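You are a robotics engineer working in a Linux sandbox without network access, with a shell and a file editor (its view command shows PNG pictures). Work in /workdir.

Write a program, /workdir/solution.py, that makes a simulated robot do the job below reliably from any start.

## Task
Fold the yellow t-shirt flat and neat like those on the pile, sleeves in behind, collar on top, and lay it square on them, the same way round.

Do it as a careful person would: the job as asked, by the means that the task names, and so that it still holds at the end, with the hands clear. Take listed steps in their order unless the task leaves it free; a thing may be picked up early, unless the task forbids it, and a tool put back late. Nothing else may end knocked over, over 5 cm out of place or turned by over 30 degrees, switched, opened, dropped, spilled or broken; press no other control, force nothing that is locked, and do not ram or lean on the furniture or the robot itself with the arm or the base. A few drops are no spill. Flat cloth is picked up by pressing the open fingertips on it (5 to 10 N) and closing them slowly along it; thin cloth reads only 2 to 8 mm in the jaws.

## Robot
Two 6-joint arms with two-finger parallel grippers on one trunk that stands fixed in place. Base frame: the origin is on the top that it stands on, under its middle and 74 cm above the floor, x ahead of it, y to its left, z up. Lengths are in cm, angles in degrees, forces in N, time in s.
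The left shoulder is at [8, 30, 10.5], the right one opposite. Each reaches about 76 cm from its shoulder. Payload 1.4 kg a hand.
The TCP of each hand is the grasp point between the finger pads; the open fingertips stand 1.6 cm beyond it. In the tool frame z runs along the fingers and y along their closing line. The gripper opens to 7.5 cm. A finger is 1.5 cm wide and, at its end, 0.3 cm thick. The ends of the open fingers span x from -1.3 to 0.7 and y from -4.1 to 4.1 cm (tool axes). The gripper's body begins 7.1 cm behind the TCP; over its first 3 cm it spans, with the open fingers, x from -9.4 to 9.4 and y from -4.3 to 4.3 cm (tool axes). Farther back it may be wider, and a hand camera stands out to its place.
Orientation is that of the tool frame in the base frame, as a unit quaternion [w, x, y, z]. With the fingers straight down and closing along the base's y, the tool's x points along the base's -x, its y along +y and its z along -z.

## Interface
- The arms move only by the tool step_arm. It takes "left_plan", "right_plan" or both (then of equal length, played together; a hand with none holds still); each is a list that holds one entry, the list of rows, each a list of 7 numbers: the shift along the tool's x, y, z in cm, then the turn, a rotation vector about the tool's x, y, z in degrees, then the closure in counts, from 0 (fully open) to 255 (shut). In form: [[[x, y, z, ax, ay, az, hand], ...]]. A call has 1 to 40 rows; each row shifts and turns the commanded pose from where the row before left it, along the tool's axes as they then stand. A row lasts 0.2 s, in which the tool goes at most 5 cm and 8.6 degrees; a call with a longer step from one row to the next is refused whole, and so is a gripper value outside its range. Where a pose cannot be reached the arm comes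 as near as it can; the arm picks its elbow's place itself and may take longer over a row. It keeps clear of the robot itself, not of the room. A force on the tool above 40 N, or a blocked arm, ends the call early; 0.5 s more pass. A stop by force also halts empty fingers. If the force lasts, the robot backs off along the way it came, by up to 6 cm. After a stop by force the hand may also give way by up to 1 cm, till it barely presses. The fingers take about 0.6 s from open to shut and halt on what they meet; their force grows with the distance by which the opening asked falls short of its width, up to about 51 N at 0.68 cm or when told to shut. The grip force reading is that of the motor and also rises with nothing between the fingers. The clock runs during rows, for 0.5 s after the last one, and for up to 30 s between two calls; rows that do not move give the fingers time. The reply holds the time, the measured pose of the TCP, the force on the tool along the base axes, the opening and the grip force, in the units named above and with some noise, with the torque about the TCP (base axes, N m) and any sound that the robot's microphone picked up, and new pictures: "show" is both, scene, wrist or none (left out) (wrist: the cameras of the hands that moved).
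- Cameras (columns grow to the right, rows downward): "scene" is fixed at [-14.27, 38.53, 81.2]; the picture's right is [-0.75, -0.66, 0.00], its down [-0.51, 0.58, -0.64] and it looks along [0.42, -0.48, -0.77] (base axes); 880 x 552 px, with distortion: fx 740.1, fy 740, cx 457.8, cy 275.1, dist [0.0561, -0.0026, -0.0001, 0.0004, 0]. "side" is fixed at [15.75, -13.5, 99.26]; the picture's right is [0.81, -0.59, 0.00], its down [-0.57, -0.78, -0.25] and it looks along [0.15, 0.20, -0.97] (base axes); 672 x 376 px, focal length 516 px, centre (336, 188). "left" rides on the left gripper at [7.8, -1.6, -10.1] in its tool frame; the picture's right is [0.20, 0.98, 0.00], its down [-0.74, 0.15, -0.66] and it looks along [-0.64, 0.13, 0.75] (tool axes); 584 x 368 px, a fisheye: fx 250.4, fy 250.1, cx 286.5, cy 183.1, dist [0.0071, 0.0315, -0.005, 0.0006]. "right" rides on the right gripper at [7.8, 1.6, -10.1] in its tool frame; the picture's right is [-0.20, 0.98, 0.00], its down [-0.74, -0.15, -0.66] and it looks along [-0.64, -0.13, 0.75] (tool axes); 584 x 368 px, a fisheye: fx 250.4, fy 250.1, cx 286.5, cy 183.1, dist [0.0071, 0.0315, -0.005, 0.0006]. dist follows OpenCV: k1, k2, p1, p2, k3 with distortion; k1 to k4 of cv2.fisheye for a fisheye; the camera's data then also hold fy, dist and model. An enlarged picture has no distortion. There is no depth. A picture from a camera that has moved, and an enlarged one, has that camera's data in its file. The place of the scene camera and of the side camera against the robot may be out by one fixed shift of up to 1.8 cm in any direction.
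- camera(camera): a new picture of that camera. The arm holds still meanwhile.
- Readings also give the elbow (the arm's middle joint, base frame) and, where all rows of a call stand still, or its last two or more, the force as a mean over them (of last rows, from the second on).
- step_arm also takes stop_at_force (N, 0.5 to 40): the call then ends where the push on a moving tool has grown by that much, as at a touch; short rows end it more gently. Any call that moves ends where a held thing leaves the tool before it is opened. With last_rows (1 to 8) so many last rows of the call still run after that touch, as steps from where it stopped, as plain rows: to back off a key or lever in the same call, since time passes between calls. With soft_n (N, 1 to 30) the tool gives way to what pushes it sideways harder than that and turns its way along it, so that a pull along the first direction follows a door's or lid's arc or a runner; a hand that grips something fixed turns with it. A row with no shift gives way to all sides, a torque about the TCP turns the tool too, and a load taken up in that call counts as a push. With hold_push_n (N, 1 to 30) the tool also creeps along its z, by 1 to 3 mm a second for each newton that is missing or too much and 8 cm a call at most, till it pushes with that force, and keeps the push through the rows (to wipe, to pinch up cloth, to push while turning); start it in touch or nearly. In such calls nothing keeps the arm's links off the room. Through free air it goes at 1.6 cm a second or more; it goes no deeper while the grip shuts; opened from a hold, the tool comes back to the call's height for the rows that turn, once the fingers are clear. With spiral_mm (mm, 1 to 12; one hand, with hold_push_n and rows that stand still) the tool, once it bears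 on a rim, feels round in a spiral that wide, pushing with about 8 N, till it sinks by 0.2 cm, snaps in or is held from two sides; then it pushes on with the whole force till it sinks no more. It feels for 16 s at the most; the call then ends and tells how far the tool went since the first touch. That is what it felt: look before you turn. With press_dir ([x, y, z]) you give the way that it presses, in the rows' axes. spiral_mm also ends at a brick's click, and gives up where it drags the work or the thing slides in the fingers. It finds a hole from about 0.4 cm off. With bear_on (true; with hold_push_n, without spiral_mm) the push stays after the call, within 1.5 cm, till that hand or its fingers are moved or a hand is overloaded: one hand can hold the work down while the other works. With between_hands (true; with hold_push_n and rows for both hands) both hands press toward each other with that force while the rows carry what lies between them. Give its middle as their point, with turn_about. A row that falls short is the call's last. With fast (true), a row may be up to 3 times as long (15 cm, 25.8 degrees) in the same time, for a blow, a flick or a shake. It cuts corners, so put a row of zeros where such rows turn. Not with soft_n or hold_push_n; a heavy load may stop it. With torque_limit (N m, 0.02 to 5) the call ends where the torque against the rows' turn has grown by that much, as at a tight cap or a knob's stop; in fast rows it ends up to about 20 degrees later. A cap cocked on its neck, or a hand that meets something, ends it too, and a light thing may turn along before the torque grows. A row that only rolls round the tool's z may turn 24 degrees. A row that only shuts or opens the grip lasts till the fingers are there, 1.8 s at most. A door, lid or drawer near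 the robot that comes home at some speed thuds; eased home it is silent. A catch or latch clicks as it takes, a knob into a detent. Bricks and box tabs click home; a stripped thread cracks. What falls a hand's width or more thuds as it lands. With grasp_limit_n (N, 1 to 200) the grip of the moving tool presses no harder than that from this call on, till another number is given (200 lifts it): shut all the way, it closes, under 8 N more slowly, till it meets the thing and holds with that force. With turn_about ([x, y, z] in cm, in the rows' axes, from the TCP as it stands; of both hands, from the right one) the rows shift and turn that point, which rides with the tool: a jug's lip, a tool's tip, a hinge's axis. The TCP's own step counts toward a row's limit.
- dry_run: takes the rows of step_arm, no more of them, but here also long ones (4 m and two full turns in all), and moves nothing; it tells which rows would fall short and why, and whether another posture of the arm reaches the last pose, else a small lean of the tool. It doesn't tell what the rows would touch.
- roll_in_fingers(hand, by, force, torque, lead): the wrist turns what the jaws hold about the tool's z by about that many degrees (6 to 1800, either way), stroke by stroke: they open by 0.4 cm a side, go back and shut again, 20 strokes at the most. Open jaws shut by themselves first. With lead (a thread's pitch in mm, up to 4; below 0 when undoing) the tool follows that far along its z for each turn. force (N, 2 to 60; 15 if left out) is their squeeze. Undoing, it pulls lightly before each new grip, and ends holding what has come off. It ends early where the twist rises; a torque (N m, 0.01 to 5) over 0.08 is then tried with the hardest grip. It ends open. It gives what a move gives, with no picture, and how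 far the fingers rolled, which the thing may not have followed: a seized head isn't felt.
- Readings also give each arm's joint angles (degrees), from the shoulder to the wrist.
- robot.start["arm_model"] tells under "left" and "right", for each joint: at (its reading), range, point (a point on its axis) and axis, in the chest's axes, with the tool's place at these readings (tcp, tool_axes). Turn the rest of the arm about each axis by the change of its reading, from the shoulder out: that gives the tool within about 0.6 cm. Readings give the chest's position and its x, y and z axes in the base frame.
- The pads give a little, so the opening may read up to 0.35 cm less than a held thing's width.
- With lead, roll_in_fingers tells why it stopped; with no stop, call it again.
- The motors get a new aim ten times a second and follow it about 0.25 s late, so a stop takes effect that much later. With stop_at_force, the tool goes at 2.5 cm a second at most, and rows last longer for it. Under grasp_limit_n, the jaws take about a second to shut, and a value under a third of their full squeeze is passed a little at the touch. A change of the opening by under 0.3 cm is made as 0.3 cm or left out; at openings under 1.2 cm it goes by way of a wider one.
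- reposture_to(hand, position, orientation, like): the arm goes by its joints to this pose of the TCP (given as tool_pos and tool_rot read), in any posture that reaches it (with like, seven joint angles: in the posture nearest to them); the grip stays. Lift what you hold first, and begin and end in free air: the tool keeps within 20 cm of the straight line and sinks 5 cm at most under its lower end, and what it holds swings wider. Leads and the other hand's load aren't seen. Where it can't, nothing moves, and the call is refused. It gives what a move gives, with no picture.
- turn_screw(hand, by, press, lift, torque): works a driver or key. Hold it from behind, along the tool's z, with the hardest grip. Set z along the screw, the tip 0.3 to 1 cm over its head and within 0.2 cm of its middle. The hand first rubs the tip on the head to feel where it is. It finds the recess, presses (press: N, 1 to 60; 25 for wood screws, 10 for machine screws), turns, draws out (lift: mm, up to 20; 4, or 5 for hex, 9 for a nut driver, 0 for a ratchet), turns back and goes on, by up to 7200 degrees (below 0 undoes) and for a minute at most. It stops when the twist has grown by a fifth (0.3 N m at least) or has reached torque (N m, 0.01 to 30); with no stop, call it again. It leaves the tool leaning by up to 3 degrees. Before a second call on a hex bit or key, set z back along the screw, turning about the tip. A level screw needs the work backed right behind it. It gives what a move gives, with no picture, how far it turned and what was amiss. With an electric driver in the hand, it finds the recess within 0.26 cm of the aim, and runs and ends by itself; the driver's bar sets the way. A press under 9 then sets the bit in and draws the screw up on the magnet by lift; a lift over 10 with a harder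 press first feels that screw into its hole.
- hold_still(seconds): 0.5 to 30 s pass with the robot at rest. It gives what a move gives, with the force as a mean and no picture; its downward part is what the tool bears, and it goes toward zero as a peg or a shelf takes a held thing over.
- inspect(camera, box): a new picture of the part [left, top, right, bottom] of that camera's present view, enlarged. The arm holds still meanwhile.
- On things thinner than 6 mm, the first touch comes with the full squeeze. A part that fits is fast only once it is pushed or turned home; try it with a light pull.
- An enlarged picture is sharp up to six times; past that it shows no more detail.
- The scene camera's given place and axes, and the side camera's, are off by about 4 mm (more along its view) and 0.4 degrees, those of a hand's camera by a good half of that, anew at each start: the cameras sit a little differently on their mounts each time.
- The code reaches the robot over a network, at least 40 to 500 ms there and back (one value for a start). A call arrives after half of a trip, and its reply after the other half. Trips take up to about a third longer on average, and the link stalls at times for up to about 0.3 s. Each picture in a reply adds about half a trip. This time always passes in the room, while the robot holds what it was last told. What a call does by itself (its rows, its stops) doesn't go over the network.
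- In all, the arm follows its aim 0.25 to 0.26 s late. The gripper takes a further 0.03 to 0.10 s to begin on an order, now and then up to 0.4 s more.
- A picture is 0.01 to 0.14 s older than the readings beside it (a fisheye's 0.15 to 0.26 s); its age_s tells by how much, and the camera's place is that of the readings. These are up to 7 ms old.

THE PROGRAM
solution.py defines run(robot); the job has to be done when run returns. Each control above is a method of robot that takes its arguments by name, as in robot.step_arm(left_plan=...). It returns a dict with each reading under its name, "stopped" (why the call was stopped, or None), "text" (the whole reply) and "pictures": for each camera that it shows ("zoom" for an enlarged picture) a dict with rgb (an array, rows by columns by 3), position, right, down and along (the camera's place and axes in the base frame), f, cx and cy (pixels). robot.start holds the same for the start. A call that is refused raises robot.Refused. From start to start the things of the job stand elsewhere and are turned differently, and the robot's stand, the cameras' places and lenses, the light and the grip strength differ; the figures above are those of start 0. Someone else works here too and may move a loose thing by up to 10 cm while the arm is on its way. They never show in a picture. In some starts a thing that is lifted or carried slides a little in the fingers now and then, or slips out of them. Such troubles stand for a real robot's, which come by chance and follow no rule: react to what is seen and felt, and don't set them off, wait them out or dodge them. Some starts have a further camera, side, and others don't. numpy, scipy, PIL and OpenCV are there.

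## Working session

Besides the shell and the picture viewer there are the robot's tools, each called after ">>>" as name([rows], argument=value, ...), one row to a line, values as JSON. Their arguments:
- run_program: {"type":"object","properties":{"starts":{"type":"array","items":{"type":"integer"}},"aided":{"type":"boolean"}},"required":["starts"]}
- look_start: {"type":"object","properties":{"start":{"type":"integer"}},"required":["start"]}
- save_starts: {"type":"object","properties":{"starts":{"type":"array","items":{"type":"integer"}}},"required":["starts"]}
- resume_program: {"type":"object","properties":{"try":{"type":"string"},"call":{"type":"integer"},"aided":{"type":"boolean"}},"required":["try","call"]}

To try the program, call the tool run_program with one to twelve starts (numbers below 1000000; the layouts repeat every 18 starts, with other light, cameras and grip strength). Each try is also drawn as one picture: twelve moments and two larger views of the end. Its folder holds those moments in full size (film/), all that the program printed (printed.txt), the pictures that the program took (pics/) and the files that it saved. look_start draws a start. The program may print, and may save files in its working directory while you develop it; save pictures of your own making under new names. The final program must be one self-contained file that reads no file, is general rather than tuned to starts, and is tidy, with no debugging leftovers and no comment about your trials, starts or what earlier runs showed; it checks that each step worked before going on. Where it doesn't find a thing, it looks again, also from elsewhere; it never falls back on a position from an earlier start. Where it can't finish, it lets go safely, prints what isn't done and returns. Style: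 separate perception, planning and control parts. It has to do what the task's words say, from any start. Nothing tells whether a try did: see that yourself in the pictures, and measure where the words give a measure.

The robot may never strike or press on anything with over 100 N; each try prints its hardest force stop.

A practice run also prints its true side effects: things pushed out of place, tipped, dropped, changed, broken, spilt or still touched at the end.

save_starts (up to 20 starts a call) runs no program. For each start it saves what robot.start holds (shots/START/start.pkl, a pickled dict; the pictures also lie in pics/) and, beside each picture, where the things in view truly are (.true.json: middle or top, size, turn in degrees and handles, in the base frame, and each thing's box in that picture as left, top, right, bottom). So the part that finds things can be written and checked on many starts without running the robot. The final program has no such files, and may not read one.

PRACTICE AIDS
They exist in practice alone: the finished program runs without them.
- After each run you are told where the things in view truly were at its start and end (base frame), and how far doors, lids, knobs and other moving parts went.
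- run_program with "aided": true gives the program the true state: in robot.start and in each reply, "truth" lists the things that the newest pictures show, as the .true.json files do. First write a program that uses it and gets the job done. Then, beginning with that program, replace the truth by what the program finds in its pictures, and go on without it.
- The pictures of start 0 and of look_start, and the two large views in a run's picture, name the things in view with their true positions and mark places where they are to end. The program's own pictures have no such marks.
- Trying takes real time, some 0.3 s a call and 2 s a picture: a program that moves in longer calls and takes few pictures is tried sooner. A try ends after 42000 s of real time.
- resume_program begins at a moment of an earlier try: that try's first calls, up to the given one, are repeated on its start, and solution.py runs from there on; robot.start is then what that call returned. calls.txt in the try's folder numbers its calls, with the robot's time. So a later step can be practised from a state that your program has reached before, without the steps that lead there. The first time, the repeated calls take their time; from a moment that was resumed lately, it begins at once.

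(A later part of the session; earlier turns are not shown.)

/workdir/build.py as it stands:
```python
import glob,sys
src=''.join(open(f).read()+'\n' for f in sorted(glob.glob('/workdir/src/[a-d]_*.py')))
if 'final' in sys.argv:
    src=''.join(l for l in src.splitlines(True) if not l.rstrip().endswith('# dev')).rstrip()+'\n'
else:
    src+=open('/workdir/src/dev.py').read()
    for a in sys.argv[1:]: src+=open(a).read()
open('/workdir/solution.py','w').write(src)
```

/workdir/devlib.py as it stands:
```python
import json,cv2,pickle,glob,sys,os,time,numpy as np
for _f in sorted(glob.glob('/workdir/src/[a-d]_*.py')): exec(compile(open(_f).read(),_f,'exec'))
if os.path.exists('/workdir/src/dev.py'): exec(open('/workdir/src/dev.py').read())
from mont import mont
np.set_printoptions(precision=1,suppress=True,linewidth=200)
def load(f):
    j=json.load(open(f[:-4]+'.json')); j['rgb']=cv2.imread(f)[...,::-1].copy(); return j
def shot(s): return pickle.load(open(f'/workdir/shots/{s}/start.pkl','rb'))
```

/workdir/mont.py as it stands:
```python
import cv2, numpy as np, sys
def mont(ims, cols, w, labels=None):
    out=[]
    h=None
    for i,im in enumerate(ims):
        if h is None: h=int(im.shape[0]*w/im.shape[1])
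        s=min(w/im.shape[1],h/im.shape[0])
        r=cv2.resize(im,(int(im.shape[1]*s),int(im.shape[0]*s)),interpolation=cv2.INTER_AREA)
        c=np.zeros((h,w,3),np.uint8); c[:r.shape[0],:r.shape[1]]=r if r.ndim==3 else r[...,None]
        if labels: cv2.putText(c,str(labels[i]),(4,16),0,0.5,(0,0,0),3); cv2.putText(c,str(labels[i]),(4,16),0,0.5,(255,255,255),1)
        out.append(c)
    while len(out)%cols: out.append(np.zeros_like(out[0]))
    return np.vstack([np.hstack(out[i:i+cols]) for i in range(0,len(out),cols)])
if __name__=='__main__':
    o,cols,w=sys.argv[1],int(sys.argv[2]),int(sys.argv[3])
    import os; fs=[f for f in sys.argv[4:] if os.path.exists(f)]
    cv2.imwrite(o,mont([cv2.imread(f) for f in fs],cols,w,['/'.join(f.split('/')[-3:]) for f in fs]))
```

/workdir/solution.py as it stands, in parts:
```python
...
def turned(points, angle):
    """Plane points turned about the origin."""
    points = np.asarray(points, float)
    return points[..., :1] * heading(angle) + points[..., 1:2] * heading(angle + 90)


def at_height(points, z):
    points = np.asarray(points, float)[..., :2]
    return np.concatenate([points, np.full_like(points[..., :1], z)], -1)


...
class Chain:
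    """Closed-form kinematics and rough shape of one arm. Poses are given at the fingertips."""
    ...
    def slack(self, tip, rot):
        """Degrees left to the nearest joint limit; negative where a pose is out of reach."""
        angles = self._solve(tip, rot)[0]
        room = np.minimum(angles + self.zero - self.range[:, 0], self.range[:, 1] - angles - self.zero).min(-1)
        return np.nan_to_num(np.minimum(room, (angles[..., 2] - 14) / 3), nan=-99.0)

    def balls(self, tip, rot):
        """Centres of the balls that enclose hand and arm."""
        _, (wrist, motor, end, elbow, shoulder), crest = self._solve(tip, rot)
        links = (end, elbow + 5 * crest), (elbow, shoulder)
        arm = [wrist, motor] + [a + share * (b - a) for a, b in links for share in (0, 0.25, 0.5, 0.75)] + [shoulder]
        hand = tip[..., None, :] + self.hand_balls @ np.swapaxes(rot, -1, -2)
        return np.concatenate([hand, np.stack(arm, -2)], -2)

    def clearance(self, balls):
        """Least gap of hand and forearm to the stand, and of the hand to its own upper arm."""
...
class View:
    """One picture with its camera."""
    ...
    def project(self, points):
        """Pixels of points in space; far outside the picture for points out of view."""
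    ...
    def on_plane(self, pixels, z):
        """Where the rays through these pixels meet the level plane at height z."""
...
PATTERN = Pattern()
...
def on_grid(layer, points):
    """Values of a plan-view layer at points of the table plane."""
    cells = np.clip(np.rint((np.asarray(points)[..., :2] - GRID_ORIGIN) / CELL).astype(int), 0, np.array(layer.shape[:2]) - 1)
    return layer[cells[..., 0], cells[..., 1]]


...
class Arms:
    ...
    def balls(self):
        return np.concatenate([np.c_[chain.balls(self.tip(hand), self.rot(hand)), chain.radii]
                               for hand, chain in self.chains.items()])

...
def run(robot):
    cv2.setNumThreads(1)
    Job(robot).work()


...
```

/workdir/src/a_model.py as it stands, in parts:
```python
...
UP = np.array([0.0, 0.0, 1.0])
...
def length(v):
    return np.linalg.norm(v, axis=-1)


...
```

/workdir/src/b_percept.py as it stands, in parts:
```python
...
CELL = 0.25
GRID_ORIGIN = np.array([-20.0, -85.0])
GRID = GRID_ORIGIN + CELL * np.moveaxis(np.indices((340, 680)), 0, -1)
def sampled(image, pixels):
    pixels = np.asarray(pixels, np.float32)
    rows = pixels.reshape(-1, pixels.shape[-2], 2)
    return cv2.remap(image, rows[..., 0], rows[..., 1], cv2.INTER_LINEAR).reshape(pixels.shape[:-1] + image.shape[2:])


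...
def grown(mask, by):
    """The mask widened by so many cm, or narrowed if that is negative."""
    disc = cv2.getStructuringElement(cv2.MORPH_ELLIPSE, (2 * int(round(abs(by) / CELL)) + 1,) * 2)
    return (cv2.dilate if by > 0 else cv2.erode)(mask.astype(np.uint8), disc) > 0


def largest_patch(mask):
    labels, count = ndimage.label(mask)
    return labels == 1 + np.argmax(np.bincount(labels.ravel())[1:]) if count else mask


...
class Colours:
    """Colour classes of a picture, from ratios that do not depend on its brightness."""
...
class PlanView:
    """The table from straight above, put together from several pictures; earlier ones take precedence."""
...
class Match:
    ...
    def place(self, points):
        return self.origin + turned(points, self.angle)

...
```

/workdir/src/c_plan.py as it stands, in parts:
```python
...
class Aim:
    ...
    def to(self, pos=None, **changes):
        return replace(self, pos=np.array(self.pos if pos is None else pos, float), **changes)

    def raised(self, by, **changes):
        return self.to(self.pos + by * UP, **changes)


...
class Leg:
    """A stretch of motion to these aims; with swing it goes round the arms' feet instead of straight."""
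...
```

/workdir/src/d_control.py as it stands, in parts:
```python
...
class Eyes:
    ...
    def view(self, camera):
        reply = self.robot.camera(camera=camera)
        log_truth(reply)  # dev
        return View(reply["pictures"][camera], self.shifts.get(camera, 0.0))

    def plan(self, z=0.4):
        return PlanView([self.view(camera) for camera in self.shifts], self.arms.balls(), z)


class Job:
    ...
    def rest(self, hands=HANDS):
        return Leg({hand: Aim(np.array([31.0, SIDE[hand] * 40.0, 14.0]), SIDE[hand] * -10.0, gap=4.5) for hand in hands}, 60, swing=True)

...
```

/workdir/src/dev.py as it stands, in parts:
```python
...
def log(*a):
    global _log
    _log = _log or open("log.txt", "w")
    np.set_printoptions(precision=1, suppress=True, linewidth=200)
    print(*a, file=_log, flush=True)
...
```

```bash
cd /workdir && cat > fake.py <<'EOF'
"""Kinematic stand-in: fake.py START scenario,scenario,...  (one scenario per release)"""
import pickle,sys,os,numpy as np, importlib.util, cv2
from scipy.spatial.transform import Rotation as Rot
class Done(BaseException): pass
class Fake:
    class Refused(Exception): pass
    def __init__(s,i,m,scen):
        s.start=pickle.load(open(f'/workdir/shots/{i}/start.pkl','rb')); s.s=dict(s.start); s.m=m; s.scen=scen; s.k=0; s.shut=False; s.i=i
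        s.ch={h:m.Chain(h,s.start['arm_model'][h],np.array(s.start['chest position'])) for h in m.HANDS}
    def step_arm(s,**k):
        m=s.m; B={}
        n=max(len(k[h+'_plan'][0]) for h in m.HANDS if h+'_plan' in k)
        for h in m.HANDS:
            rows=k[h+'_plan'][0] if h+'_plan' in k else [[0]*7]*n; assert len(rows)==n<=40
            q=s.s[h+'_tool_rot'];R=Rot.from_quat(list(q[1:])+[q[0]]);p=np.array(s.s[h+'_tool_pos']); P=[];Rs=[]
            f=3 if k.get('fast') else 1
            for r in rows:
                assert np.linalg.norm(r[:3])<=5*f and np.linalg.norm(r[3:6])<=8.6*f,r
                p=p+R.apply(r[:3]);R=R*Rot.from_rotvec(r[3:6],degrees=True); P.append(p+R.apply(m.TIP_IN_TOOL)); Rs.append(R.as_matrix())
            P,Rs=np.array(P),np.array(Rs); c=s.ch[h]; B[h]=c.balls(P,Rs); sl=c.slack(P,Rs); cl=c.clearance(B[h])
            if sl.min()<0: print('t',s.s['time'],h,'REACH',P[sl.argmin()].round(),sl.min().round())
            if np.nanmin(cl)<1: print('t',s.s['time'],h,'STAND',P[np.nanargmin(cl)].round(),np.nanmin(cl).round(1))
            if np.nanmax(B[h][...,0]+c.radii)>56: print('t',s.s['time'],h,'WALL',np.nanmax(B[h][...,0]+c.radii).round(1))
            if h+'_plan' in k:
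                q=R.as_quat(); s.s[h+'_tool_rot']=[q[3],*q[:3]]; s.s[h+'_tool_pos']=list(p); s.s[h+'_width']=max(.4,7.5*(1-r[6]/255))
        d=(np.linalg.norm(B['left'][:,:,None]-B['right'][:,None],axis=-1)-c.radii-c.radii[:,None]).min((1,2))
        if np.nanmin(d)<1: print('t',s.s['time'],'ARMS row',np.nanargmin(d),np.nanmin(d).round(1))
        shut=min(s.s['left_width'],s.s['right_width'])<1
        if s.shut and not shut: s.k+=1
        s.shut=shut
        s.s['time']=round(s.s['time']+.2*n+.6,1)
        return dict(s.s)
    def hold_still(s,seconds): return dict(s.s)
    def camera(s,camera):
        m=s.m
        if s.k>=len(s.scen): raise Done
        sc=s.scen[s.k]; pic=dict(s.s['pictures'][camera])
        if sc!='heap' and camera not in m.HANDS:
            im=pic['rgb'].copy(); v=m.View(pic); rng=np.random.default_rng(s.i*100+s.k)
            poly=lambda P,c: cv2.fillPoly(im,[np.rint(v.project(m.at_height(P,0))*16).astype(np.int32)],c,shift=4)
            poly([[10,-33],[44,-33],[44,30],[10,30],[10,19],[6.5,19],[6.5,-19],[10,-19]],(80,120,170))
            if sc.endswith('.npz'):
                z=np.load(sc); H,W=im.shape[:2]; P=v.on_plane(np.moveaxis(np.indices((H,W))[::-1],0,-1).astype(float),0.4); im=m.on_grid(z['rgb'],P)
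            else:
                a=rng.choice([90,-90])+rng.uniform(-1,1)*(25 if sc in('up','down') else 4); c=np.array([28,0])+rng.uniform(-2,2,2)
                T=lambda P: c+m.turned(np.array(P)-m.PATTERN.MIDDLE,a); P=m.PATTERN.points.copy()
                if sc in('strip','pack'): P[:,1]=np.clip(P[:,1],-9.5,9.5)
                if sc=='pack': P[:,0]=np.minimum(P[:,0],23)
                poly(T(P),(210,170,40))
                if sc!='down': poly(T([[12,0],[20,4],[20,-4]]),(220,220,220))
            pic['rgb']=im
        return dict(s.s,pictures={camera:pic})
    def inspect(s,camera,box): return dict(s.s,pictures={'zoom':s.camera(camera)['pictures'][camera]})
if __name__=='__main__':
    sp=importlib.util.spec_from_file_location('solution','/workdir/solution.py'); m=importlib.util.module_from_spec(sp); sys.modules['solution']=m; sp.loader.exec_module(m)
    d=f'/workdir/tmp/fake_start{sys.argv[1]}'; os.makedirs(d,exist_ok=True); os.chdir(d)
    try: m.run(Fake(int(sys.argv[1]),m,sys.argv[2].split(',')))
    except Done: print('scenarios used up')
EOF
for s in 0 1 4 9 11; do echo "-- $s"; python fake.py $s heap,down,down,up,strip; grep -E "==|site|flap" tmp/fake_start$s/log.txt | cut -c1-200; done; cut -c1-110 tmp/fake_start1/log.txt | tail -42
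```

```text
-- 0
site 50.5 (np.float64(-30.0), np.float64(30.0))
== s01 corner [20, 20, 20] A285 P0 t1 [(array([14.7, 12.8]), 10, 4.7)]
== s02 fold [85, 35, 34] A1592 P0 t12 [(array([ 26.3, -22. ]), 113, 4.7), (array([ 9.8, 16.9]), -67, 4.7)]
== s03 fold [82, 35, 32] A1585 P0 t27 [(array([24.1, 18. ]), -100, 4.7), (array([ 16.6, -23.7]), 80, 4.7)]
== s04 fold [85, 35, 31] A1584 P32 t41 [(array([25.3, 20.3]), -103, 4.7), (array([ 15.5, -20.9]), 77, 4.7)]
flap -1.0 crease 41.0
== s05 phase1 []
== s06 phase2 []
== s07 folded []
-- 1
t 26.4 left REACH [15. 28. 10.] -3.0
t 26.4 left STAND [15. 28.  7.] 0.7
t 26.4 right REACH [ 15. -28.  10.] -3.0
t 26.4 right STAND [ 15. -28.   7.] 0.7
t 42.8 left REACH [15. 28. 10.] -3.0
t 42.8 left STAND [15. 28.  7.] 0.7
t 42.8 right REACH [ 15. -28.  10.] -3.0
t 42.8 right STAND [ 15. -28.   7.] 0.7
site 62.75 (np.float64(-30.0), np.float64(30.0))
== s01 corner [20, 20, 19] A269 P0 t1 [(array([11.2,  3.6]), -27, 4.7)]
== s02 fold [85, 35, 35] A1546 P0 t13 [(array([ 35.4, -19.5]), 173, 4.0), (array([40.5, 19.6]), 173, 4.0)]
== s03 fold [85, 35, 35] A1547 P0 t29 [(array([ 20.8, -20.3]), 184, 4.0), (array([17.8, 18.9]), 184, 4.0)]
== s04 fold [88, 34, 34] A1545 P31 t45 [(array([21.4, 21.2]), -14, 4.0), (array([ 12.2, -16.8]), -14, 4.0)]
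flap -1.0 crease 41.0
== s05 phase1 []
== s06 phase2 []
== s07 folded []
-- 4
t 25.4 left STAND [15. 28. 10.] 0.9
t 25.4 right REACH [ 15. -30.  10.] -0.0
t 25.4 right STAND [ 15. -30.   8.] 0.9
t 41.2 left STAND [15. 28. 10.] 0.9
t 41.2 right REACH [ 15. -30.  10.] -0.0
t 41.2 right STAND [ 15. -30.   8.] 0.9
site 49.75 (np.float64(-30.0), np.float64(28.0))
== s01 corner [20, 20, 20] A265 P0 t1 [(array([12.2, 11.7]), -6, 4.7)]
== s02 fold [77, 34, 29] A1525 P0 t13 [(array([ 32.8, -18.8]), 84, 4.7), (array([37. , 22.4]), -96, 4.7)]
== s03 fold [78, 35, 30] A1508 P0 t28 [(array([28.6, 21.1]), -71, 4.7), (array([ 41.9, -18.1]), 109, 4.7)]
== s04 fold [81, 34, 29] A1514 P32 t44 [(array([27.6, 23.6]), -68, 4.7), (array([ 43.5, -14.9]), 112, 4.7)]
flap 1.0 crease 22.0
== s05 phase1 []
== s06 phase2 []
== s07 folded []
-- 9
t 26.0 left REACH [15. 28. 10.] -3.0
t 26.0 left STAND [15. 28.  7.] 0.6
t 26.0 right REACH [ 15. -28.  10.] -3.0
t 26.0 right STAND [ 15. -28.   7.] 0.6
t 42.6 left REACH [15. 28. 10.] -3.0
t 42.6 left STAND [15. 28.  7.] 0.6
t 42.6 right REACH [ 15. -28.  10.] -3.0
t 42.6 right STAND [ 15. -28.   7.] 0.6
site 54.5 (np.float64(-30.0), np.float64(30.0))
== s01 corner [20, 20, 20] A257 P0 t1 [(array([ 30.4, -17.8]), 145, 4.7)]
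== s02 fold [80, 34, 31] A1548 P0 t12 [(array([29.3, 22.4]), 22, 4.0), (array([ 43.8, -14.3]), 22, 4.0)]
== s03 fold [81, 35, 31] A1558 P0 t29 [(array([31.3, 21.3]), 20, 4.0), (array([ 45.1, -15.8]), 20, 4.0)]
== s04 fold [89, 35, 34] A1567 P32 t45 [(array([15.9, 18.8]), 9, 4.0), (array([ 22.4, -20.4]), 9, 4.0)]
flap -1.0 crease 41.0
== s05 phase1 []
== s06 phase2 []
== s07 folded []
-- 11
t 24.8 right STAND [ 15. -32.  10.] 0.1
t 39.8 right STAND [ 15. -32.  10.] 0.1
site 44.75 (np.float64(-30.0), np.float64(23.0))
== s01 corner [20, 20, 20] A268 P0 t1 [(array([10.3, -1.3]), -27, 4.7)]
== s02 fold [77, 31, 30] A1523 P0 t13 [(array([ 13., -13.]), 159, 4.0), (array([27.4, 23.8]), 159, 4.0)]
== s03 fold [77, 32, 29] A1525 P0 t27 [(array([ 12.9, -15.1]), 158, 4.0), (array([27.6, 21.5]), 158, 4.0)]
== s04 fold [80, 34, 29] A1516 P32 t42 [(array([ 22.2, -21.9]), 192, 4.0), (array([13.7, 16.4]), 192, 4.0)]
flap -1.0 crease 41.0
== s05 phase1 []
== s06 phase2 []
== s07 folded []
    right aim [ 33.  -23.2  41.   90.    0.    0.    0. ] err [-0.  0. -0.] w 0.4 F [-0.2, 0.4, -0.9]
t=36.6 rows 1 sim 0.8 real 0 
    left aim [ 33.   25.7  41.  -90.    0.    0.    0. ] err [ 0.  0. -0.] w 0.4 F [-0.1, -0.6, 0.7]
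    right aim [ 33.  -25.7  41.   90.    0.    0.    0. ] err [-0.  0. -0.] w 0.4 F [-0.2, 0.4, -0.9]
t=37.4 rows 1 sim 0.8 real 0 
    left aim [ 33.   28.2  41.  -90.    0.    0.    0. ] err [ 0.  0. -0.] w 0.4 F [-0.1, -0.6, 0.7]
    right aim [ 33.  -28.2  41.   90.    0.    0.    0. ] err [-0.  0.  0.] w 0.4 F [-0.2, 0.4, -0.9]
t=42.8 rows 24 sim 5.4 real 0 
    left aim [ 15.   28.2   1.5 -30.  -30.  -30.    0. ] err [-0.  0. -0.] w 0.4 F [-0.1, -0.6, 0.7]
    right aim [ 15.  -28.2   1.5  30.  -30.   30.    0. ] err [-0.  0. -0.] w 0.4 F [-0.2, 0.4, -0.9]
t=45.4 rows 10 sim 2.6 real 0 
    left aim [ 31.   40.   14.  -10.    0.    0.    4.5] err [-0.  0. -0.] w 4.5 F [-0.1, -0.6, 0.7]
    right aim [ 31.  -40.   14.   10.    0.    0.    4.5] err [-0.  0. -0.] w 4.5 F [-0.2, 0.4, -0.9]
== s04 fold [88, 34, 34] A1545 P31 t45 [(array([21.4, 21.2]), -14, 4.0), (array([ 12.2, -16.8]), -14, 4.0)]
t=49.6 rows 18 sim 4.2 real 0 
    left aim [  21.4   21.2    3.  -103.6   -0.    -0.     0. ] err [-0.  0. -0.] w 0.4 F [-0.1, -0.6, 0.7]
    right aim [ 12.2 -16.8   3.   76.4  -8.8 -36.5   0. ] err [-0.  0. -0.] w 0.4 F [-0.2, 0.4, -0.9]
t=51.8 rows 8 sim 2.2 real 0 
    left aim [ 26.5  20.6  40.  -90.    0.    0.    0. ] err [-0.  0. -0.] w 0.4 F [-0.1, -0.6, 0.7]
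    right aim [ 26.5 -20.6  40.   90.    0.    0.    0. ] err [-0. -0. -0.] w 0.4 F [-0.2, 0.4, -0.9]
t=52.8 rows 2 sim 1.0 real 0 
    left aim [ 26.5  23.1  40.  -90.    0.    0.    0. ] err [-0.  0. -0.] w 0.4 F [-0.1, -0.6, 0.7]
    right aim [ 26.5 -23.1  40.   90.    0.    0.    0. ] err [-0. -0. -0.] w 0.4 F [-0.2, 0.4, -0.9]
t=53.6 rows 1 sim 0.8 real 0 
    left aim [ 26.5  25.6  40.  -90.    0.    0.    0. ] err [-0.  0. -0.] w 0.4 F [-0.1, -0.6, 0.7]
    right aim [ 26.5 -25.6  40.   90.    0.    0.    0. ] err [-0. -0. -0.] w 0.4 F [-0.2, 0.4, -0.9]
t=54.6 rows 2 sim 1.0 real 0 
    left aim [ 26.5  28.1  40.  -90.    0.    0.    0. ] err [-0.  0. -0.] w 0.4 F [-0.1, -0.6, 0.7]
    right aim [ 26.5 -28.1  40.   90.    0.    0.    0. ] err [-0. -0. -0.] w 0.4 F [-0.2, 0.4, -0.9]
flap -1.0 crease 41.0
t=57.6 rows 12 sim 3.0 real 0 
    left aim [ 46.   28.1  13.5 -90.    0.    0.    0. ] err [-0.  0. -0.] w 0.4 F [-0.1, -0.6, 0.7]
    right aim [ 46.  -28.1  13.5  90.    0.    0.    0. ] err [ 0. -0. -0.] w 0.4 F [-0.2, 0.4, -0.9]
== s05 phase1 []
t=60.6 rows 12 sim 3.0 real 0 
    left aim [ 22.5  28.1   1.8 -90.    0.    0.    0. ] err [-0.  0. -0.] w 0.4 F [-0.1, -0.6, 0.7]
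    right aim [ 22.5 -28.1   1.8  90.    0.    0.    0. ] err [ 0. -0. -0.] w 0.4 F [-0.2, 0.4, -0.9]
== s06 phase2 []
t=63.0 rows 9 sim 2.4 real 0 
    left aim [ 31.   40.   14.  -10.    0.    0.    4.5] err [-0.  0. -0.] w 4.5 F [-0.1, -0.6, 0.7]
    right aim [ 31.  -40.   14.   10.    0.    0.    4.5] err [-0. -0. -0.] w 4.5 F [-0.2, 0.4, -0.9]
== s07 folded []
```

```bash
cd /workdir && cat > ed.py <<'EOF'
def ed(f,*pairs):
    f='/workdir/src/'+{'a':'a_model.py','b':'b_percept.py','c':'c_plan.py','d':'d_control.py'}.get(f,f); s=open(f).read()
    for a,b in zip(pairs[::2],pairs[1::2]):
        assert s.count(a)==1,(s.count(a),a); s=s.replace(a,b)
    open(f,'w').write(s)
EOF
python - <<'EOF'
from ed import ed
ed('b','''    cells = GRID[grown(grown(Colours(plan.rgb).blue & plan.seen, -1.5), 1.5)]
    return np.percentile(cells[:, 0], 99.8), np.percentile(cells[:, 1], 0.2), np.percentile(cells[:, 1], 99.8)''',
'''    top = grown(grown(Colours(plan.rgb).blue & plan.seen, -1.5), 1.5)
    top &= largest_patch(grown(top, 12))
    edges = []
    for axis, way in ((0, 1), (1, -1), (1, 1)):
        ends = np.where(top, way * GRID[..., axis], -np.inf).max(axis)
        edges.append(way * np.sort(ends)[-int(8 / CELL)])
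    return edges''',
"(b > 1.08 * g) & (g > 1.08 * r) & (b > 35)","(b > 1.08 * g) & (g > 1.08 * r) & (b > 1.27 * r) & (b > 35)")
ed('c','''        room = chain.clearance(balls)
''','''        ground = 1.5 + 4.5 * on_grid(self.site.taken, np.nan_to_num(balls))
        inside[:, FINGER_BALLS:] &= (balls[..., 2] - chain.radii > ground)[:, FINGER_BALLS:]
        room = chain.clearance(balls)
''',
"        self.far = min(self.front, 48.0)","        self.far = min(self.front, 48.0)\n        self.taken = grown(taken, 2.0)",
'''                aims[:, 0] += forward
''','''                aims[:, :3] = off_the_foot(self.chains[hand], wish.pos, 14.0) + [forward, 0, 0]
''',
'''class Site:''','''def off_the_foot(chain, place, radius):
    """The place, moved forward if need be to lie this far from the arm's foot."""
    least = chain.foot[0] + np.sqrt(max(radius ** 2 - (place[1] - chain.foot[1]) ** 2, 0))
    return np.array([max(place[0], least), place[1], place[2]])


class Site:''')
ed('a',"# Balls (x, y, z, radius) that enclose the left hand and its camera, in the tool frame.","# Balls (x, y, z, radius) that enclose the left hand's fingers, body and camera, in the tool frame.\nFINGER_BALLS = 4")
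ed('d','''                Leg({hand: aim.raised(8.0) for hand, aim in opened.items()}, 25), self.rest(hands)]''',
'''                Leg({hand: aim.to(off_the_foot(self.arms.chains[hand], aim.pos + 8 * UP, 19.0)) for hand, aim in opened.items()}, 25),
                self.rest(hands)]''')
EOF
python build.py; for s in 0 1 2 3 4 5 6 7 8 9 10 11 12 13 14 15 16 17; do python fake.py $s heap,down,up,strip; echo $s $(grep -E "site" tmp/fake_start$s/log.txt); done
```

```text
0 site 50.75 (np.float64(-30.0), np.float64(30.0))
1 site 50.5 (np.float64(-30.0), np.float64(30.0))
2 site 44.75 (np.float64(-30.0), np.float64(30.0))
3 site 44.5 (np.float64(-30.0), np.float64(30.0))
4 site 49.75 (np.float64(-30.0), np.float64(28.0))
5 site 43.25 (np.float64(-30.0), np.float64(30.0))
6 site 50.75 (np.float64(-30.0), np.float64(30.0))
t 1.0 right STAND [ 8. 14. 12.] 0.2
t 1.0 ARMS row 14 0.3
7 site 44.75 (np.float64(-30.0), np.float64(30.0))
8 site 50.5 (np.float64(-30.0), np.float64(30.0))
9 site 54.75 (np.float64(-30.0), np.float64(30.0))
10 site 44.5 (np.float64(-30.0), np.float64(30.0))
t 35.6 right REACH [ 24. -32.  39.] -170.0
t 35.6 right STAND [ 22. -32.  38.] -0.8
11 site 44.75 (np.float64(-30.0), np.float64(23.0))
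12 site 44.75 (np.float64(-30.0), np.float64(30.0))
13 site 49.5 (np.float64(-30.0), np.float64(30.0))
14 site 49.75 (np.float64(-30.0), np.float64(30.0))
15 site 44.75 (np.float64(-30.0), np.float64(30.0))
16 site 49.75 (np.float64(-30.0), np.float64(30.0))
17 site 44.75 (np.float64(-30.0), np.float64(30.0))
```

```bash
cd /workdir && cat > tmp/t3.py <<'EOF'
exec(open('/workdir/devlib.py').read())
np.set_printoptions(precision=2)
rows={k:[] for k in('table','yellow','teal','floor')}
for d in sorted(glob.glob('shots/*')):
    s=d.split('/')[1]; st=shot(s)
    tr=json.load(open(glob.glob(d+'/pics/*side.true.json')[0])); 
    T={}
    for f in glob.glob(d+'/pics/*.true.json'):
        j=json.load(open(f))
        for t in (j if isinstance(j,list) else j.get('things',j.get('truth'))): T[t['name']]=t
    for c in('side','scene'):
        v=View(st['pictures'][c]); P=PlanView([v],[],0); rgb=cv2.GaussianBlur(P.rgb.astype(np.float32),(0,0),.7)+4
        L=np.log(rgb[...,[0,2]]/rgb[...,1:2]); x,y=GRID[...,0],GRID[...,1]
        reg={'table':(x>10)&(x<42)&(abs(y)<30)&(L[...,1]-L[...,0]>.2),'yellow':(x>8)&(x<42)&(abs(y)<30)&grown(L[...,1]<-.3,-.5),'floor':(x>54)&(abs(y)<18)&(L[...,0]>.08)}
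        te=[t for n,t in T.items() if 'teal' in n]
        if te: reg['teal']=(length(GRID-v.on_plane(v.project(np.array([te[0]['centre']])),0)[0])<10)&(L[...,0]<-.4)
        for k,m in reg.items():
            m=m&P.seen
            if m.sum()>300: rows[k].append(np.r_[np.percentile(L[m][:,0],[5,50,95]),np.percentile(L[m][:,1],[5,50,95])])
for k,r in rows.items():
    r=np.exp(np.array(r)); print(k,len(r),'r/g 5,50,95  b/g 5,50,95'); print(np.percentile(r,[0,10,50,90,100],axis=0))
EOF
python tmp/t3.py
```

```text
table 68 r/g 5,50,95  b/g 5,50,95
[[0.42 0.72 0.73 1.02 1.07 1.12]
 [0.71 0.75 0.78 1.07 1.15 1.18]
 [0.75 0.78 0.82 1.17 1.21 1.25]
 [0.8  0.83 0.87 1.24 1.28 1.32]
 [0.83 0.87 0.91 1.32 1.35 1.38]]
yellow 68 r/g 5,50,95  b/g 5,50,95
[[1.07 1.14 1.27 0.21 0.36 0.44]
 [1.1  1.17 1.31 0.26 0.38 0.47]
 [1.15 1.23 1.38 0.3  0.42 0.5 ]
 [1.21 1.3  1.49 0.37 0.45 0.54]
 [1.28 1.36 1.58 0.42 0.48 0.57]]
teal 49 r/g 5,50,95  b/g 5,50,95
[[0.36 0.41 0.53 0.9  0.92 0.94]
 [0.38 0.43 0.54 0.97 0.99 1.02]
 [0.44 0.5  0.61 1.03 1.05 1.08]
 [0.48 0.55 0.65 1.08 1.09 1.35]
 [0.52 0.59 0.66 1.12 1.14 1.54]]
floor 63 r/g 5,50,95  b/g 5,50,95
[[1.08 1.09 1.2  0.57 0.64 0.7 ]
 [1.09 1.22 1.26 0.64 0.69 0.72]
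 [1.23 1.3  1.34 0.73 0.75 0.81]
 [1.33 1.36 1.43 0.81 0.84 0.92]
 [1.4  1.44 1.52 0.86 0.91 1.06]]
```

```bash
cd /workdir && python - <<'EOF'
from ed import ed
ed('b','''class Colours:
    """Colour classes of a picture, from''','''def balanced(rgb):
    """The picture without its colour cast, judged by the blue table."""
    r, g, b = (rgb[::4, ::4].reshape(-1, 3).astype(np.float32) + 4).T
    table = (r > 0.64 * g) & (r < 0.95 * g) & (b > g) & (b < 1.5 * g) & (b > 1.2 * r) & (g > 45) & (b < 250)
    if table.sum() < 200:
        return rgb
    gain = [TABLE_TINT[0] / np.median(r[table] / g[table]), 1, TABLE_TINT[1] / np.median(b[table] / g[table])]
    return np.clip(rgb * np.float32(gain / np.max(gain)), 0, 255).astype(np.uint8)


class Colours:
    """Colour classes of a picture, from''',
"GRID = GRID_ORIGIN + CELL * np.moveaxis(np.indices((340, 680)), 0, -1)\n","GRID = GRID_ORIGIN + CELL * np.moveaxis(np.indices((340, 680)), 0, -1)\nTABLE_TINT = 0.78, 1.21\n",
"sampled(view.rgb, pixels)[new]","sampled(balanced(view.rgb), pixels)[new]",
"(b < 0.6 * g) & (g > 0.62 * r)","(b < 0.58 * g) & (g > 0.62 * r)",
"self.teal = (r < 0.68 * g) & (b < 1.1 * g)","self.teal = (r < 0.65 * g) & (b < 1.14 * g)")
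EOF
python build.py; for s in 0 5 9 13 16; do python fake.py $s heap,down,up,strip; echo $s $(grep -E "site" tmp/fake_start$s/log.txt); done
```

```text
0 site 50.5 (np.float64(-30.0), np.float64(30.0))
5 site 44.75 (np.float64(-30.0), np.float64(30.0))
9 site 54.75 (np.float64(-30.0), np.float64(30.0))
13 site 49.75 (np.float64(-30.0), np.float64(30.0))
16 site 49.75 (np.float64(-30.0), np.float64(30.0))
```

>>> run_program(starts=[0,1,2,3,4,5,6,8,9,10,11,15], aided=true)

```text
start 0: the program ran to its end; ended at 156 s after 51 calls; force stops 0; side effects: none; picture: runs/008_start0/film.png
truly, at the start (base frame, cm): yellow t-shirt middle [24.2, 17.5, 3.6], its own corners (two of the hem, then the upper outer ends) [[24.3, 18.5, 2.4], [23.5, 18.8, 0.1], [24.7, 12.7, 0.1], [17.4, 25.2, 0.1]], the middle of its top edge [17.5, 15.3, 0.5], 18% lying open; folded teal t-shirt middle [24.0, 51.3, 3.1], turned 87.0 degrees; folded red t-shirt middle [24.2, 52.4, 1.0], turned 85.0 degrees
truly, at the end (base frame, cm): yellow t-shirt middle [25.5, -2.6, 0.6], its own corners (two of the hem, then the upper outer ends) [[35.8, 18.2, 0.2], [21.9, 20.0, 0.7], [31.7, -13.0, 1.0], [43.6, -13.5, 0.2]], the middle of its top edge [19.3, -21.5, 0.2], 67% lying open; folded teal t-shirt middle [24.0, 51.3, 3.1], turned 87.0 degrees; folded red t-shirt middle [24.2, 52.4, 1.0], turned 85.0 degrees

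start 1: the program ran to its end; ended at 136 s after 48 calls; force stops 0; side effects: none; picture: runs/008_start1/film.png
truly, at the start (base frame, cm): yellow t-shirt middle [21.8, 1.8, 3.6], its own corners (two of the hem, then the upper outer ends) [[22.5, 2.5, 2.4], [22.0, 3.2, 0.1], [19.4, -2.4, 0.1], [20.8, 11.9, 0.1]], the middle of its top edge [15.1, 3.9, 0.5], 18% lying open; folded teal t-shirt middle [29.3, 37.1, 3.1], turned 97.0 degrees; folded red t-shirt middle [29.1, 37.5, 1.0], turned 94.0 degrees
truly, at the end (base frame, cm): yellow t-shirt middle [29.5, 1.6, 0.4], its own corners (two of the hem, then the upper outer ends) [[19.0, -24.1, 0.8], [46.7, -17.0, 0.2], [48.5, 16.3, 0.3], [29.7, 7.6, 1.4]], the middle of its top edge [22.4, 20.8, 0.2], 79% lying open; folded teal t-shirt middle [29.0, 37.4, 3.1], turned 98.0 degrees; folded red t-shirt middle [29.1, 37.6, 1.0], turned 94.0 degrees; sun cap middle [-8.0, 59.0, 4.7], turned 160.0 degrees

start 2: the program ran to its end; ended at 158 s after 62 calls; force stops 2, the hardest at 55 N; side effects: none; picture: runs/008_start2/film.png
truly, at the start (base frame, cm): yellow t-shirt middle [18.4, 9.7, 3.6], its own corners (two of the hem, then the upper outer ends) [[18.7, 10.7, 2.4], [17.9, 11.1, 0.1], [18.0, 4.9, 0.1], [13.1, 18.4, 0.1]], the middle of its top edge [11.4, 8.7, 0.5], 18% lying open; folded teal t-shirt middle [22.6, 55.8, 3.1], turned 79.0 degrees; folded red t-shirt middle [22.9, 57.0, 1.0], turned 76.0 degrees
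truly, at the end (base frame, cm): yellow t-shirt middle [26.9, 4.1, 0.6], its own corners (two of the hem, then the upper outer ends) [[42.7, -12.7, 0.3], [18.1, -20.4, 0.8], [28.5, 10.0, 0.9], [45.7, 17.7, 0.3]], the middle of its top edge [20.0, 23.7, 0.7], 73% lying open; folded teal t-shirt middle [22.6, 55.8, 3.1], turned 79.0 degrees; folded red t-shirt middle [22.9, 57.0, 1.0], turned 76.0 degrees

start 3: the program ran to its end; ended at 147 s after 53 calls; force stops 0; side effects: none; picture: runs/008_start3/film.png
truly, at the start (base frame, cm): yellow t-shirt middle [21.1, 12.8, 3.6], its own corners (two of the hem, then the upper outer ends) [[21.9, 13.4, 2.4], [21.5, 14.2, 0.1], [18.1, 9.0, 0.1], [21.6, 23.0, 0.1]], the middle of its top edge [14.7, 15.9, 0.5], 18% lying open; folded teal t-shirt middle [25.7, 53.1, 3.1], turned 115.0 degrees; folded red t-shirt middle [25.5, 54.1, 1.0], turned 113.0 degrees
truly, at the end (base frame, cm): yellow t-shirt middle [26.4, -4.4, 0.5], its own corners (two of the hem, then the upper outer ends) [[40.2, 15.9, 0.2], [16.2, 20.3, 0.9], [28.9, -11.3, 1.2], [45.5, -16.8, 0.1]], the middle of its top edge [20.4, -24.3, 0.2], 74% lying open; folded teal t-shirt middle [25.7, 53.1, 3.1], turned 115.0 degrees; folded red t-shirt middle [25.5, 54.1, 1.0], turned 113.0 degrees

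start 4: the program ran to its end; ended at 143 s after 49 calls; force stops 0; side effects: none; picture: runs/008_start4/film.png
truly, at the start (base frame, cm): yellow t-shirt middle [22.9, 13.6, 3.6], its own corners (two of the hem, then the upper outer ends) [[23.3, 14.5, 2.4], [22.6, 15.0, 0.1], [22.1, 8.8, 0.1], [18.4, 22.8, 0.1]], the middle of its top edge [15.8, 13.2, 0.5], 18% lying open; folded teal t-shirt middle [29.6, 41.6, 3.1], turned 61.0 degrees; folded red t-shirt middle [30.3, 41.8, 1.0], turned 59.0 degrees
truly, at the end (base frame, cm): yellow t-shirt middle [28.2, 2.9, 0.5], its own corners (two of the hem, then the upper outer ends) [[15.3, -18.7, 1.6], [42.7, -20.1, 0.2], [50.9, 13.5, 0.3], [23.4, 14.6, 0.7]], the middle of its top edge [26.1, 22.5, 0.2], 84% lying open; folded teal t-shirt middle [29.6, 41.6, 3.1], turned 61.0 degrees; folded red t-shirt middle [30.3, 41.8, 1.0], turned 59.0 degrees; sun cap middle [-8.0, 59.0, 4.7], turned 160.0 degrees

start 5: the program ran to its end; ended at 147 s after 53 calls; force stops 0; side effects: none; picture: runs/008_start5/film.png
truly, at the start (base frame, cm): yellow t-shirt middle [18.6, 6.3, 3.6], its own corners (two of the hem, then the upper outer ends) [[19.3, 7.0, 2.4], [18.8, 7.7, 0.1], [16.2, 2.1, 0.1], [17.6, 16.4, 0.1]], the middle of its top edge [11.9, 8.4, 0.5], 18% lying open; folded teal t-shirt middle [18.0, 56.5, 3.1], turned 82.0 degrees; folded red t-shirt middle [18.3, 57.9, 1.0], turned 79.0 degrees
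truly, at the end (base frame, cm): yellow t-shirt middle [21.2, 1.9, 1.0], its own corners (two of the hem, then the upper outer ends) [[20.1, 29.7, 0.8], [34.3, 7.1, 0.2], [19.3, -20.3, 1.3], [27.2, 7.2, 0.1]], the middle of its top edge [17.3, -14.0, 0.1], 42% lying open; folded teal t-shirt middle [18.0, 56.5, 3.1], turned 82.0 degrees; folded red t-shirt middle [18.3, 57.9, 1.0], turned 79.0 degrees

start 6: the program ran to its end; ended at 144 s after 53 calls; force stops 0; side effects: none; picture: runs/008_start6/film.png
truly, at the start (base frame, cm): yellow t-shirt middle [27.6, 12.0, 3.6], its own corners (two of the hem, then the upper outer ends) [[28.2, 12.8, 2.4], [27.6, 13.4, 0.1], [25.6, 7.6, 0.1], [25.6, 22.0, 0.1]], the middle of its top edge [20.6, 13.4, 0.5], 18% lying open; folded teal t-shirt middle [22.9, 51.5, 3.1], turned 111.0 degrees; folded red t-shirt middle [22.7, 52.2, 1.0], turned 109.0 degrees
truly, at the end (base frame, cm): yellow t-shirt middle [28.2, 3.4, 0.4], its own corners (two of the hem, then the upper outer ends) [[17.7, -21.4, 0.7], [43.9, -16.1, 0.2], [47.9, 16.9, 0.5], [27.5, 10.4, 1.2]], the middle of its top edge [22.0, 22.6, 0.2], 81% lying open; folded teal t-shirt middle [22.9, 51.5, 3.1], turned 111.0 degrees; folded red t-shirt middle [22.7, 52.2, 1.0], turned 109.0 degrees

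start 8: the program ran to its end; ended at 165 s after 55 calls; force stops 0; side effects: none; picture: runs/008_start8/film.png
truly, at the start (base frame, cm): yellow t-shirt middle [21.7, 1.7, 3.6], its own corners (two of the hem, then the upper outer ends) [[22.6, 2.3, 2.4], [22.3, 3.1, 0.1], [18.5, -1.9, 0.1], [22.9, 11.9, 0.1]], the middle of its top edge [15.6, 5.2, 0.5], 18% lying open; folded teal t-shirt middle [29.6, 50.5, 3.1], turned 111.0 degrees; folded red t-shirt middle [29.4, 51.2, 1.0], turned 108.0 degrees
truly, at the end (base frame, cm): yellow t-shirt middle [23.1, 3.6, 1.0], its own corners (two of the hem, then the upper outer ends) [[31.0, -10.5, 0.2], [20.9, -16.8, 0.1], [42.0, 5.1, 0.8], [24.7, 21.2, 1.1]], the middle of its top edge [21.8, 21.0, 0.2], 49% lying open; folded teal t-shirt middle [29.6, 50.5, 3.1], turned 111.0 degrees; folded red t-shirt middle [29.4, 51.2, 1.0], turned 108.0 degrees; sun cap middle [-8.0, 59.0, 4.7], turned 160.0 degrees

start 9: the program ran to its end; ended at 149 s after 50 calls; force stops 0; side effects: none; picture: runs/008_start9/film.png
truly, at the start (base frame, cm): yellow t-shirt middle [20.6, -13.6, 3.6], its own corners (two of the hem, then the upper outer ends) [[19.7, -14.2, 2.4], [20.0, -15.0, 0.1], [23.8, -10.1, 0.1], [19.3, -23.8, 0.1]], the middle of its top edge [26.7, -17.2, 0.5], 18% lying open; sun cap middle [43.0, -64.0, 4.7], turned -20.0 degrees; folded teal t-shirt middle [7.5, -55.1, 3.1], turned -85.0 degrees; folded red t-shirt middle [7.7, -55.7, 1.0], turned -88.0 degrees
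truly, at the end (base frame, cm): yellow t-shirt middle [24.1, 1.7, 0.9], its own corners (two of the hem, then the upper outer ends) [[25.7, -17.2, 0.2], [26.9, -17.3, 0.5], [41.0, 7.8, 0.8], [23.9, 4.6, 1.3]], the middle of its top edge [18.2, 20.5, 0.2], 57% lying open; sun cap middle [43.0, -64.0, 4.7], turned -20.0 degrees; folded teal t-shirt middle [7.5, -55.1, 3.1], turned -85.0 degrees; folded red t-shirt middle [7.7, -55.7, 1.0], turned -88.0 degrees

start 10: the program ran to its end; ended at 148 s after 60 calls; force stops 1, the hardest at 40 N; side effects: none; picture: runs/008_start10/film.png
truly, at the start (base frame, cm): yellow t-shirt middle [18.2, 6.5, 3.6], its own corners (two of the hem, then the upper outer ends) [[18.9, 7.2, 2.4], [18.4, 7.9, 0.1], [15.9, 2.2, 0.1], [17.1, 16.6, 0.1]], the middle of its top edge [11.4, 8.5, 0.5], 18% lying open; folded teal t-shirt middle [24.9, 44.8, 3.1], turned 93.0 degrees; folded red t-shirt middle [24.8, 45.5, 1.0], turned 90.0 degrees
truly, at the end (base frame, cm): yellow t-shirt middle [27.7, -4.0, 0.7], its own corners (two of the hem, then the upper outer ends) [[35.5, 15.8, 0.2], [25.3, 16.2, 0.6], [29.9, -15.9, 1.7], [45.4, -9.3, 0.1]], the middle of its top edge [22.2, -21.3, 0.2], 68% lying open; folded teal t-shirt middle [24.9, 44.8, 3.1], turned 93.0 degrees; folded red t-shirt middle [24.8, 45.5, 1.0], turned 90.0 degrees

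start 11: the program ran to its end; ended at 129 s after 52 calls; force stops 0; side effects: none; picture: runs/008_start11/film.png
truly, at the start (base frame, cm): yellow t-shirt middle [20.9, -3.6, 3.6], its own corners (two of the hem, then the upper outer ends) [[21.6, -2.9, 2.4], [21.2, -2.2, 0.1], [18.2, -7.7, 0.1], [20.4, 6.6, 0.1]], the middle of its top edge [14.2, -1.1, 0.5], 18% lying open; folded teal t-shirt middle [26.5, 34.2, 3.1], turned 91.0 degrees; folded red t-shirt middle [26.5, 35.1, 1.0], turned 88.0 degrees
truly, at the end (base frame, cm): yellow t-shirt middle [32.1, -5.2, 0.8], its own corners (two of the hem, then the upper outer ends) [[40.1, 16.2, 0.2], [25.6, 16.1, 0.2], [30.6, -14.3, 0.1], [27.1, -15.2, 2.0]], the middle of its top edge [33.0, -24.1, 0.2], 55% lying open; folded teal t-shirt middle [25.9, 34.2, 3.1], turned 102.0 degrees; folded red t-shirt middle [27.5, 37.2, 1.0], turned 88.0 degrees

start 15: the program ran to its end; ended at 149 s after 61 calls; force stops 0; side effects: none; picture: runs/008_start15/film.png
truly, at the start (base frame, cm): yellow t-shirt middle [19.7, 7.1, 3.6], its own corners (two of the hem, then the upper outer ends) [[20.3, 8.0, 2.4], [19.6, 8.6, 0.1], [18.2, 2.5, 0.1], [16.6, 16.8, 0.1]], the middle of its top edge [12.7, 7.8, 0.5], 18% lying open; folded teal t-shirt middle [24.2, 48.2, 3.1], turned 99.0 degrees; folded red t-shirt middle [24.0, 48.4, 1.0], turned 97.0 degrees
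truly, at the end (base frame, cm): yellow t-shirt middle [23.2, 2.2, 1.0], its own corners (two of the hem, then the upper outer ends) [[20.0, -20.0, 0.2], [16.5, -13.8, 0.2], [24.2, 16.5, 1.5], [42.4, 3.1, 1.2]], the middle of its top edge [22.5, 18.0, 0.2], 50% lying open; folded teal t-shirt middle [24.2, 48.2, 3.1], turned 99.0 degrees; folded red t-shirt middle [24.0, 48.4, 1.0], turned 97.0 degrees
```

```bash
cd /workdir && cat > steps.py <<'EOF'
"""steps.py RUN starts|all first last cols width : montage of the sNN.jpg sketches"""
import sys,glob,cv2,numpy as np
from mont import mont
run,starts,a,b,cols,w=sys.argv[1],sys.argv[2],*map(int,sys.argv[3:7])
ds=sorted(glob.glob(f'runs/{run}_start*'),key=lambda d:int(d.split('start')[1].split('_')[0])) if starts=='all' else [f'runs/{run}_start{s}' for s in starts.split(',')]
ims=[];L=[]
for d in ds:
    fs=sorted(glob.glob(d+'/s??.jpg')); fs=fs[a:b or None]
    for k in range(b-a):
        ims.append(cv2.imread(fs[k]) if k<len(fs) else np.zeros((418,578,3),np.uint8)); L.append(d.split('start')[1]+' '+(fs[k][-7:-4] if k<len(fs) else ''))
cv2.imwrite('tmp/a.jpg',mont(ims,cols,w,L),[1,90])
EOF
python steps.py 008 0,1,2,3,4,5 0 10 10 200; cp tmp/a.jpg tmp/b.jpg;  python steps.py 008 all 0 9 9 220; grep -c TROUBLE runs/008*/log.txt; grep -h TROUBLE runs/008*/log.txt | sort | uniq -c; grep -E "^t=|==" runs/008_start3/log.txt | cut -c1-150
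```

```text
runs/008_start0/log.txt:0
runs/008_start1/log.txt:1
runs/008_start10/log.txt:4
runs/008_start11/log.txt:0
runs/008_start15/log.txt:2
runs/008_start2/log.txt:4
runs/008_start3/log.txt:2
runs/008_start4/log.txt:2
runs/008_start5/log.txt:2
runs/008_start6/log.txt:3
runs/008_start8/log.txt:2
runs/008_start9/log.txt:1
     11 TROUBLE a hand holds no cloth
      4 TROUBLE a pose was out of reach
      1 TROUBLE stopped in row 10 (left hand): the force on the tool passed its limit at 55 N (the readings are from after the stop); the commanded pose is now the measured one
      1 TROUBLE stopped in row 12 (left hand): the force on the tool passed its limit at 47 N (the readings are from after the stop); the commanded pose is now the measured one
      1 TROUBLE stopped in row 15 (left hand): the force on the tool passed its limit at 40 N (the readings are from after the stop); the commanded pose is now the measured one
      2 TROUBLE stopped in row 15 (right hand): the held thing left the tool; the commanded pose is now the measured one
      1 TROUBLE stopped in row 16 (right hand): the held thing left the tool; the commanded pose is now the measured one
      1 TROUBLE stopped in row 24 (left hand): the held thing left the tool; the commanded pose is now the measured one
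      1 TROUBLE stopped in row 6 (left hand): the held thing left the tool; the commanded pose is now the measured one
t=1.3 rows 2 sim 1.3 real 1 
== s01 corner [20, 20, 20] A266 P0 t1 [(array([10.6, 16.2]), -30, 4.7)]
t=6.0 rows 19 sim 4.7 real 11  left hand out of reach, approached as far as the arm can: row 10 (row 10: the arm would meet the robot's body; short by
t=9.5 rows 13 sim 3.5 real 58 
== s02 corner [21, 21, 20] A333 P0 t10 [(array([10.8, 11. ]), 13, 5.7)]
t=20.4 rows 17 sim 10.9 real 195 
t=26.0 rows 24 sim 5.6 real 95 
t=28.2 rows 7 sim 2.2 real 38 
== s03 corner [20, 20, 19] A385 P4 t28 [(array([30.5, -4.9]), 73, 4.7)]
t=39.0 rows 18 sim 10.8 real 128 
t=44.5 rows 23 sim 5.5 real 77 
t=46.6 rows 7 sim 2.1 real 18 
== s04 corner [24, 24, 22] A542 P0 t47 [(array([ 24.6, -21.9]), 107, 4.7), (array([30.2, 24.7]), -127, 4.7)]
t=57.0 rows 14 sim 10.4 real 128 
t=59.2 rows 7 sim 2.2 real 31 
t=60.5 rows 1 sim 1.3 real 13 
t=61.6 rows 1 sim 1.1 real 10 
t=64.8 rows 11 sim 3.2 real 39 
t=67.1 rows 7 sim 2.3 real 19 
== s05 side [43, 24, 23] A873 P0 t67 [(array([40.2, -4.6]), 169, 4.7), (array([19.6, 24.2]), -104, 4.7)]
t=78.2 rows 16 sim 11.1 real 135 
t=80.5 rows 7 sim 2.3 real 31 
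t=81.6 rows 1 sim 1.1 real 13 
t=82.6 rows 1 sim 1.0 real 11 
t=86.2 rows 12 sim 3.6 real 47 
t=88.6 rows 8 sim 2.4 real 21 
== s06 side [40, 30, 29] A1137 P5 t89 [(array([ 17.1, -23.5]), 63, 4.7), (array([17.3, 20. ]), -97, 4.7)]
t=104.1 rows 15 sim 15.5 real 219 stopped in row 15 (right hand): the held thing left the tool; the commanded pose is now the measured one stopped in 
t=106.3 rows 7 sim 2.2 real 20 
== s07 side [42, 30, 28] A1146 P5 t106 [(array([ 29.9, -23.5]), 110, 5.7), (array([41.6, 15.1]), 173, 5.7)]
t=117.2 rows 15 sim 10.9 real 164 
t=119.7 rows 8 sim 2.5 real 34 
t=120.7 rows 1 sim 1.0 real 13 
t=124.0 rows 12 sim 3.3 real 34 
t=126.7 rows 9 sim 2.7 real 20 
== s08 side [38, 26, 25] A1058 P0 t127 [(array([ 27.8, -22.9]), 108, 4.7), (array([41.6, 15.3]), -144, 4.7)]
t=136.7 rows 15 sim 10.0 real 77 
t=139.3 rows 7 sim 2.6 real 24 
t=140.3 rows 1 sim 1.0 real 9 
t=143.6 rows 12 sim 3.3 real 28 
t=145.8 rows 7 sim 2.2 real 16 
== s09 side [40, 29, 27] A1126 P4 t146 [(array([ 15.8, -24.2]), 54, 4.7), (array([16.7, 20.2]), -97, 4.7)]
```

View /workdir/tmp/a.jpg

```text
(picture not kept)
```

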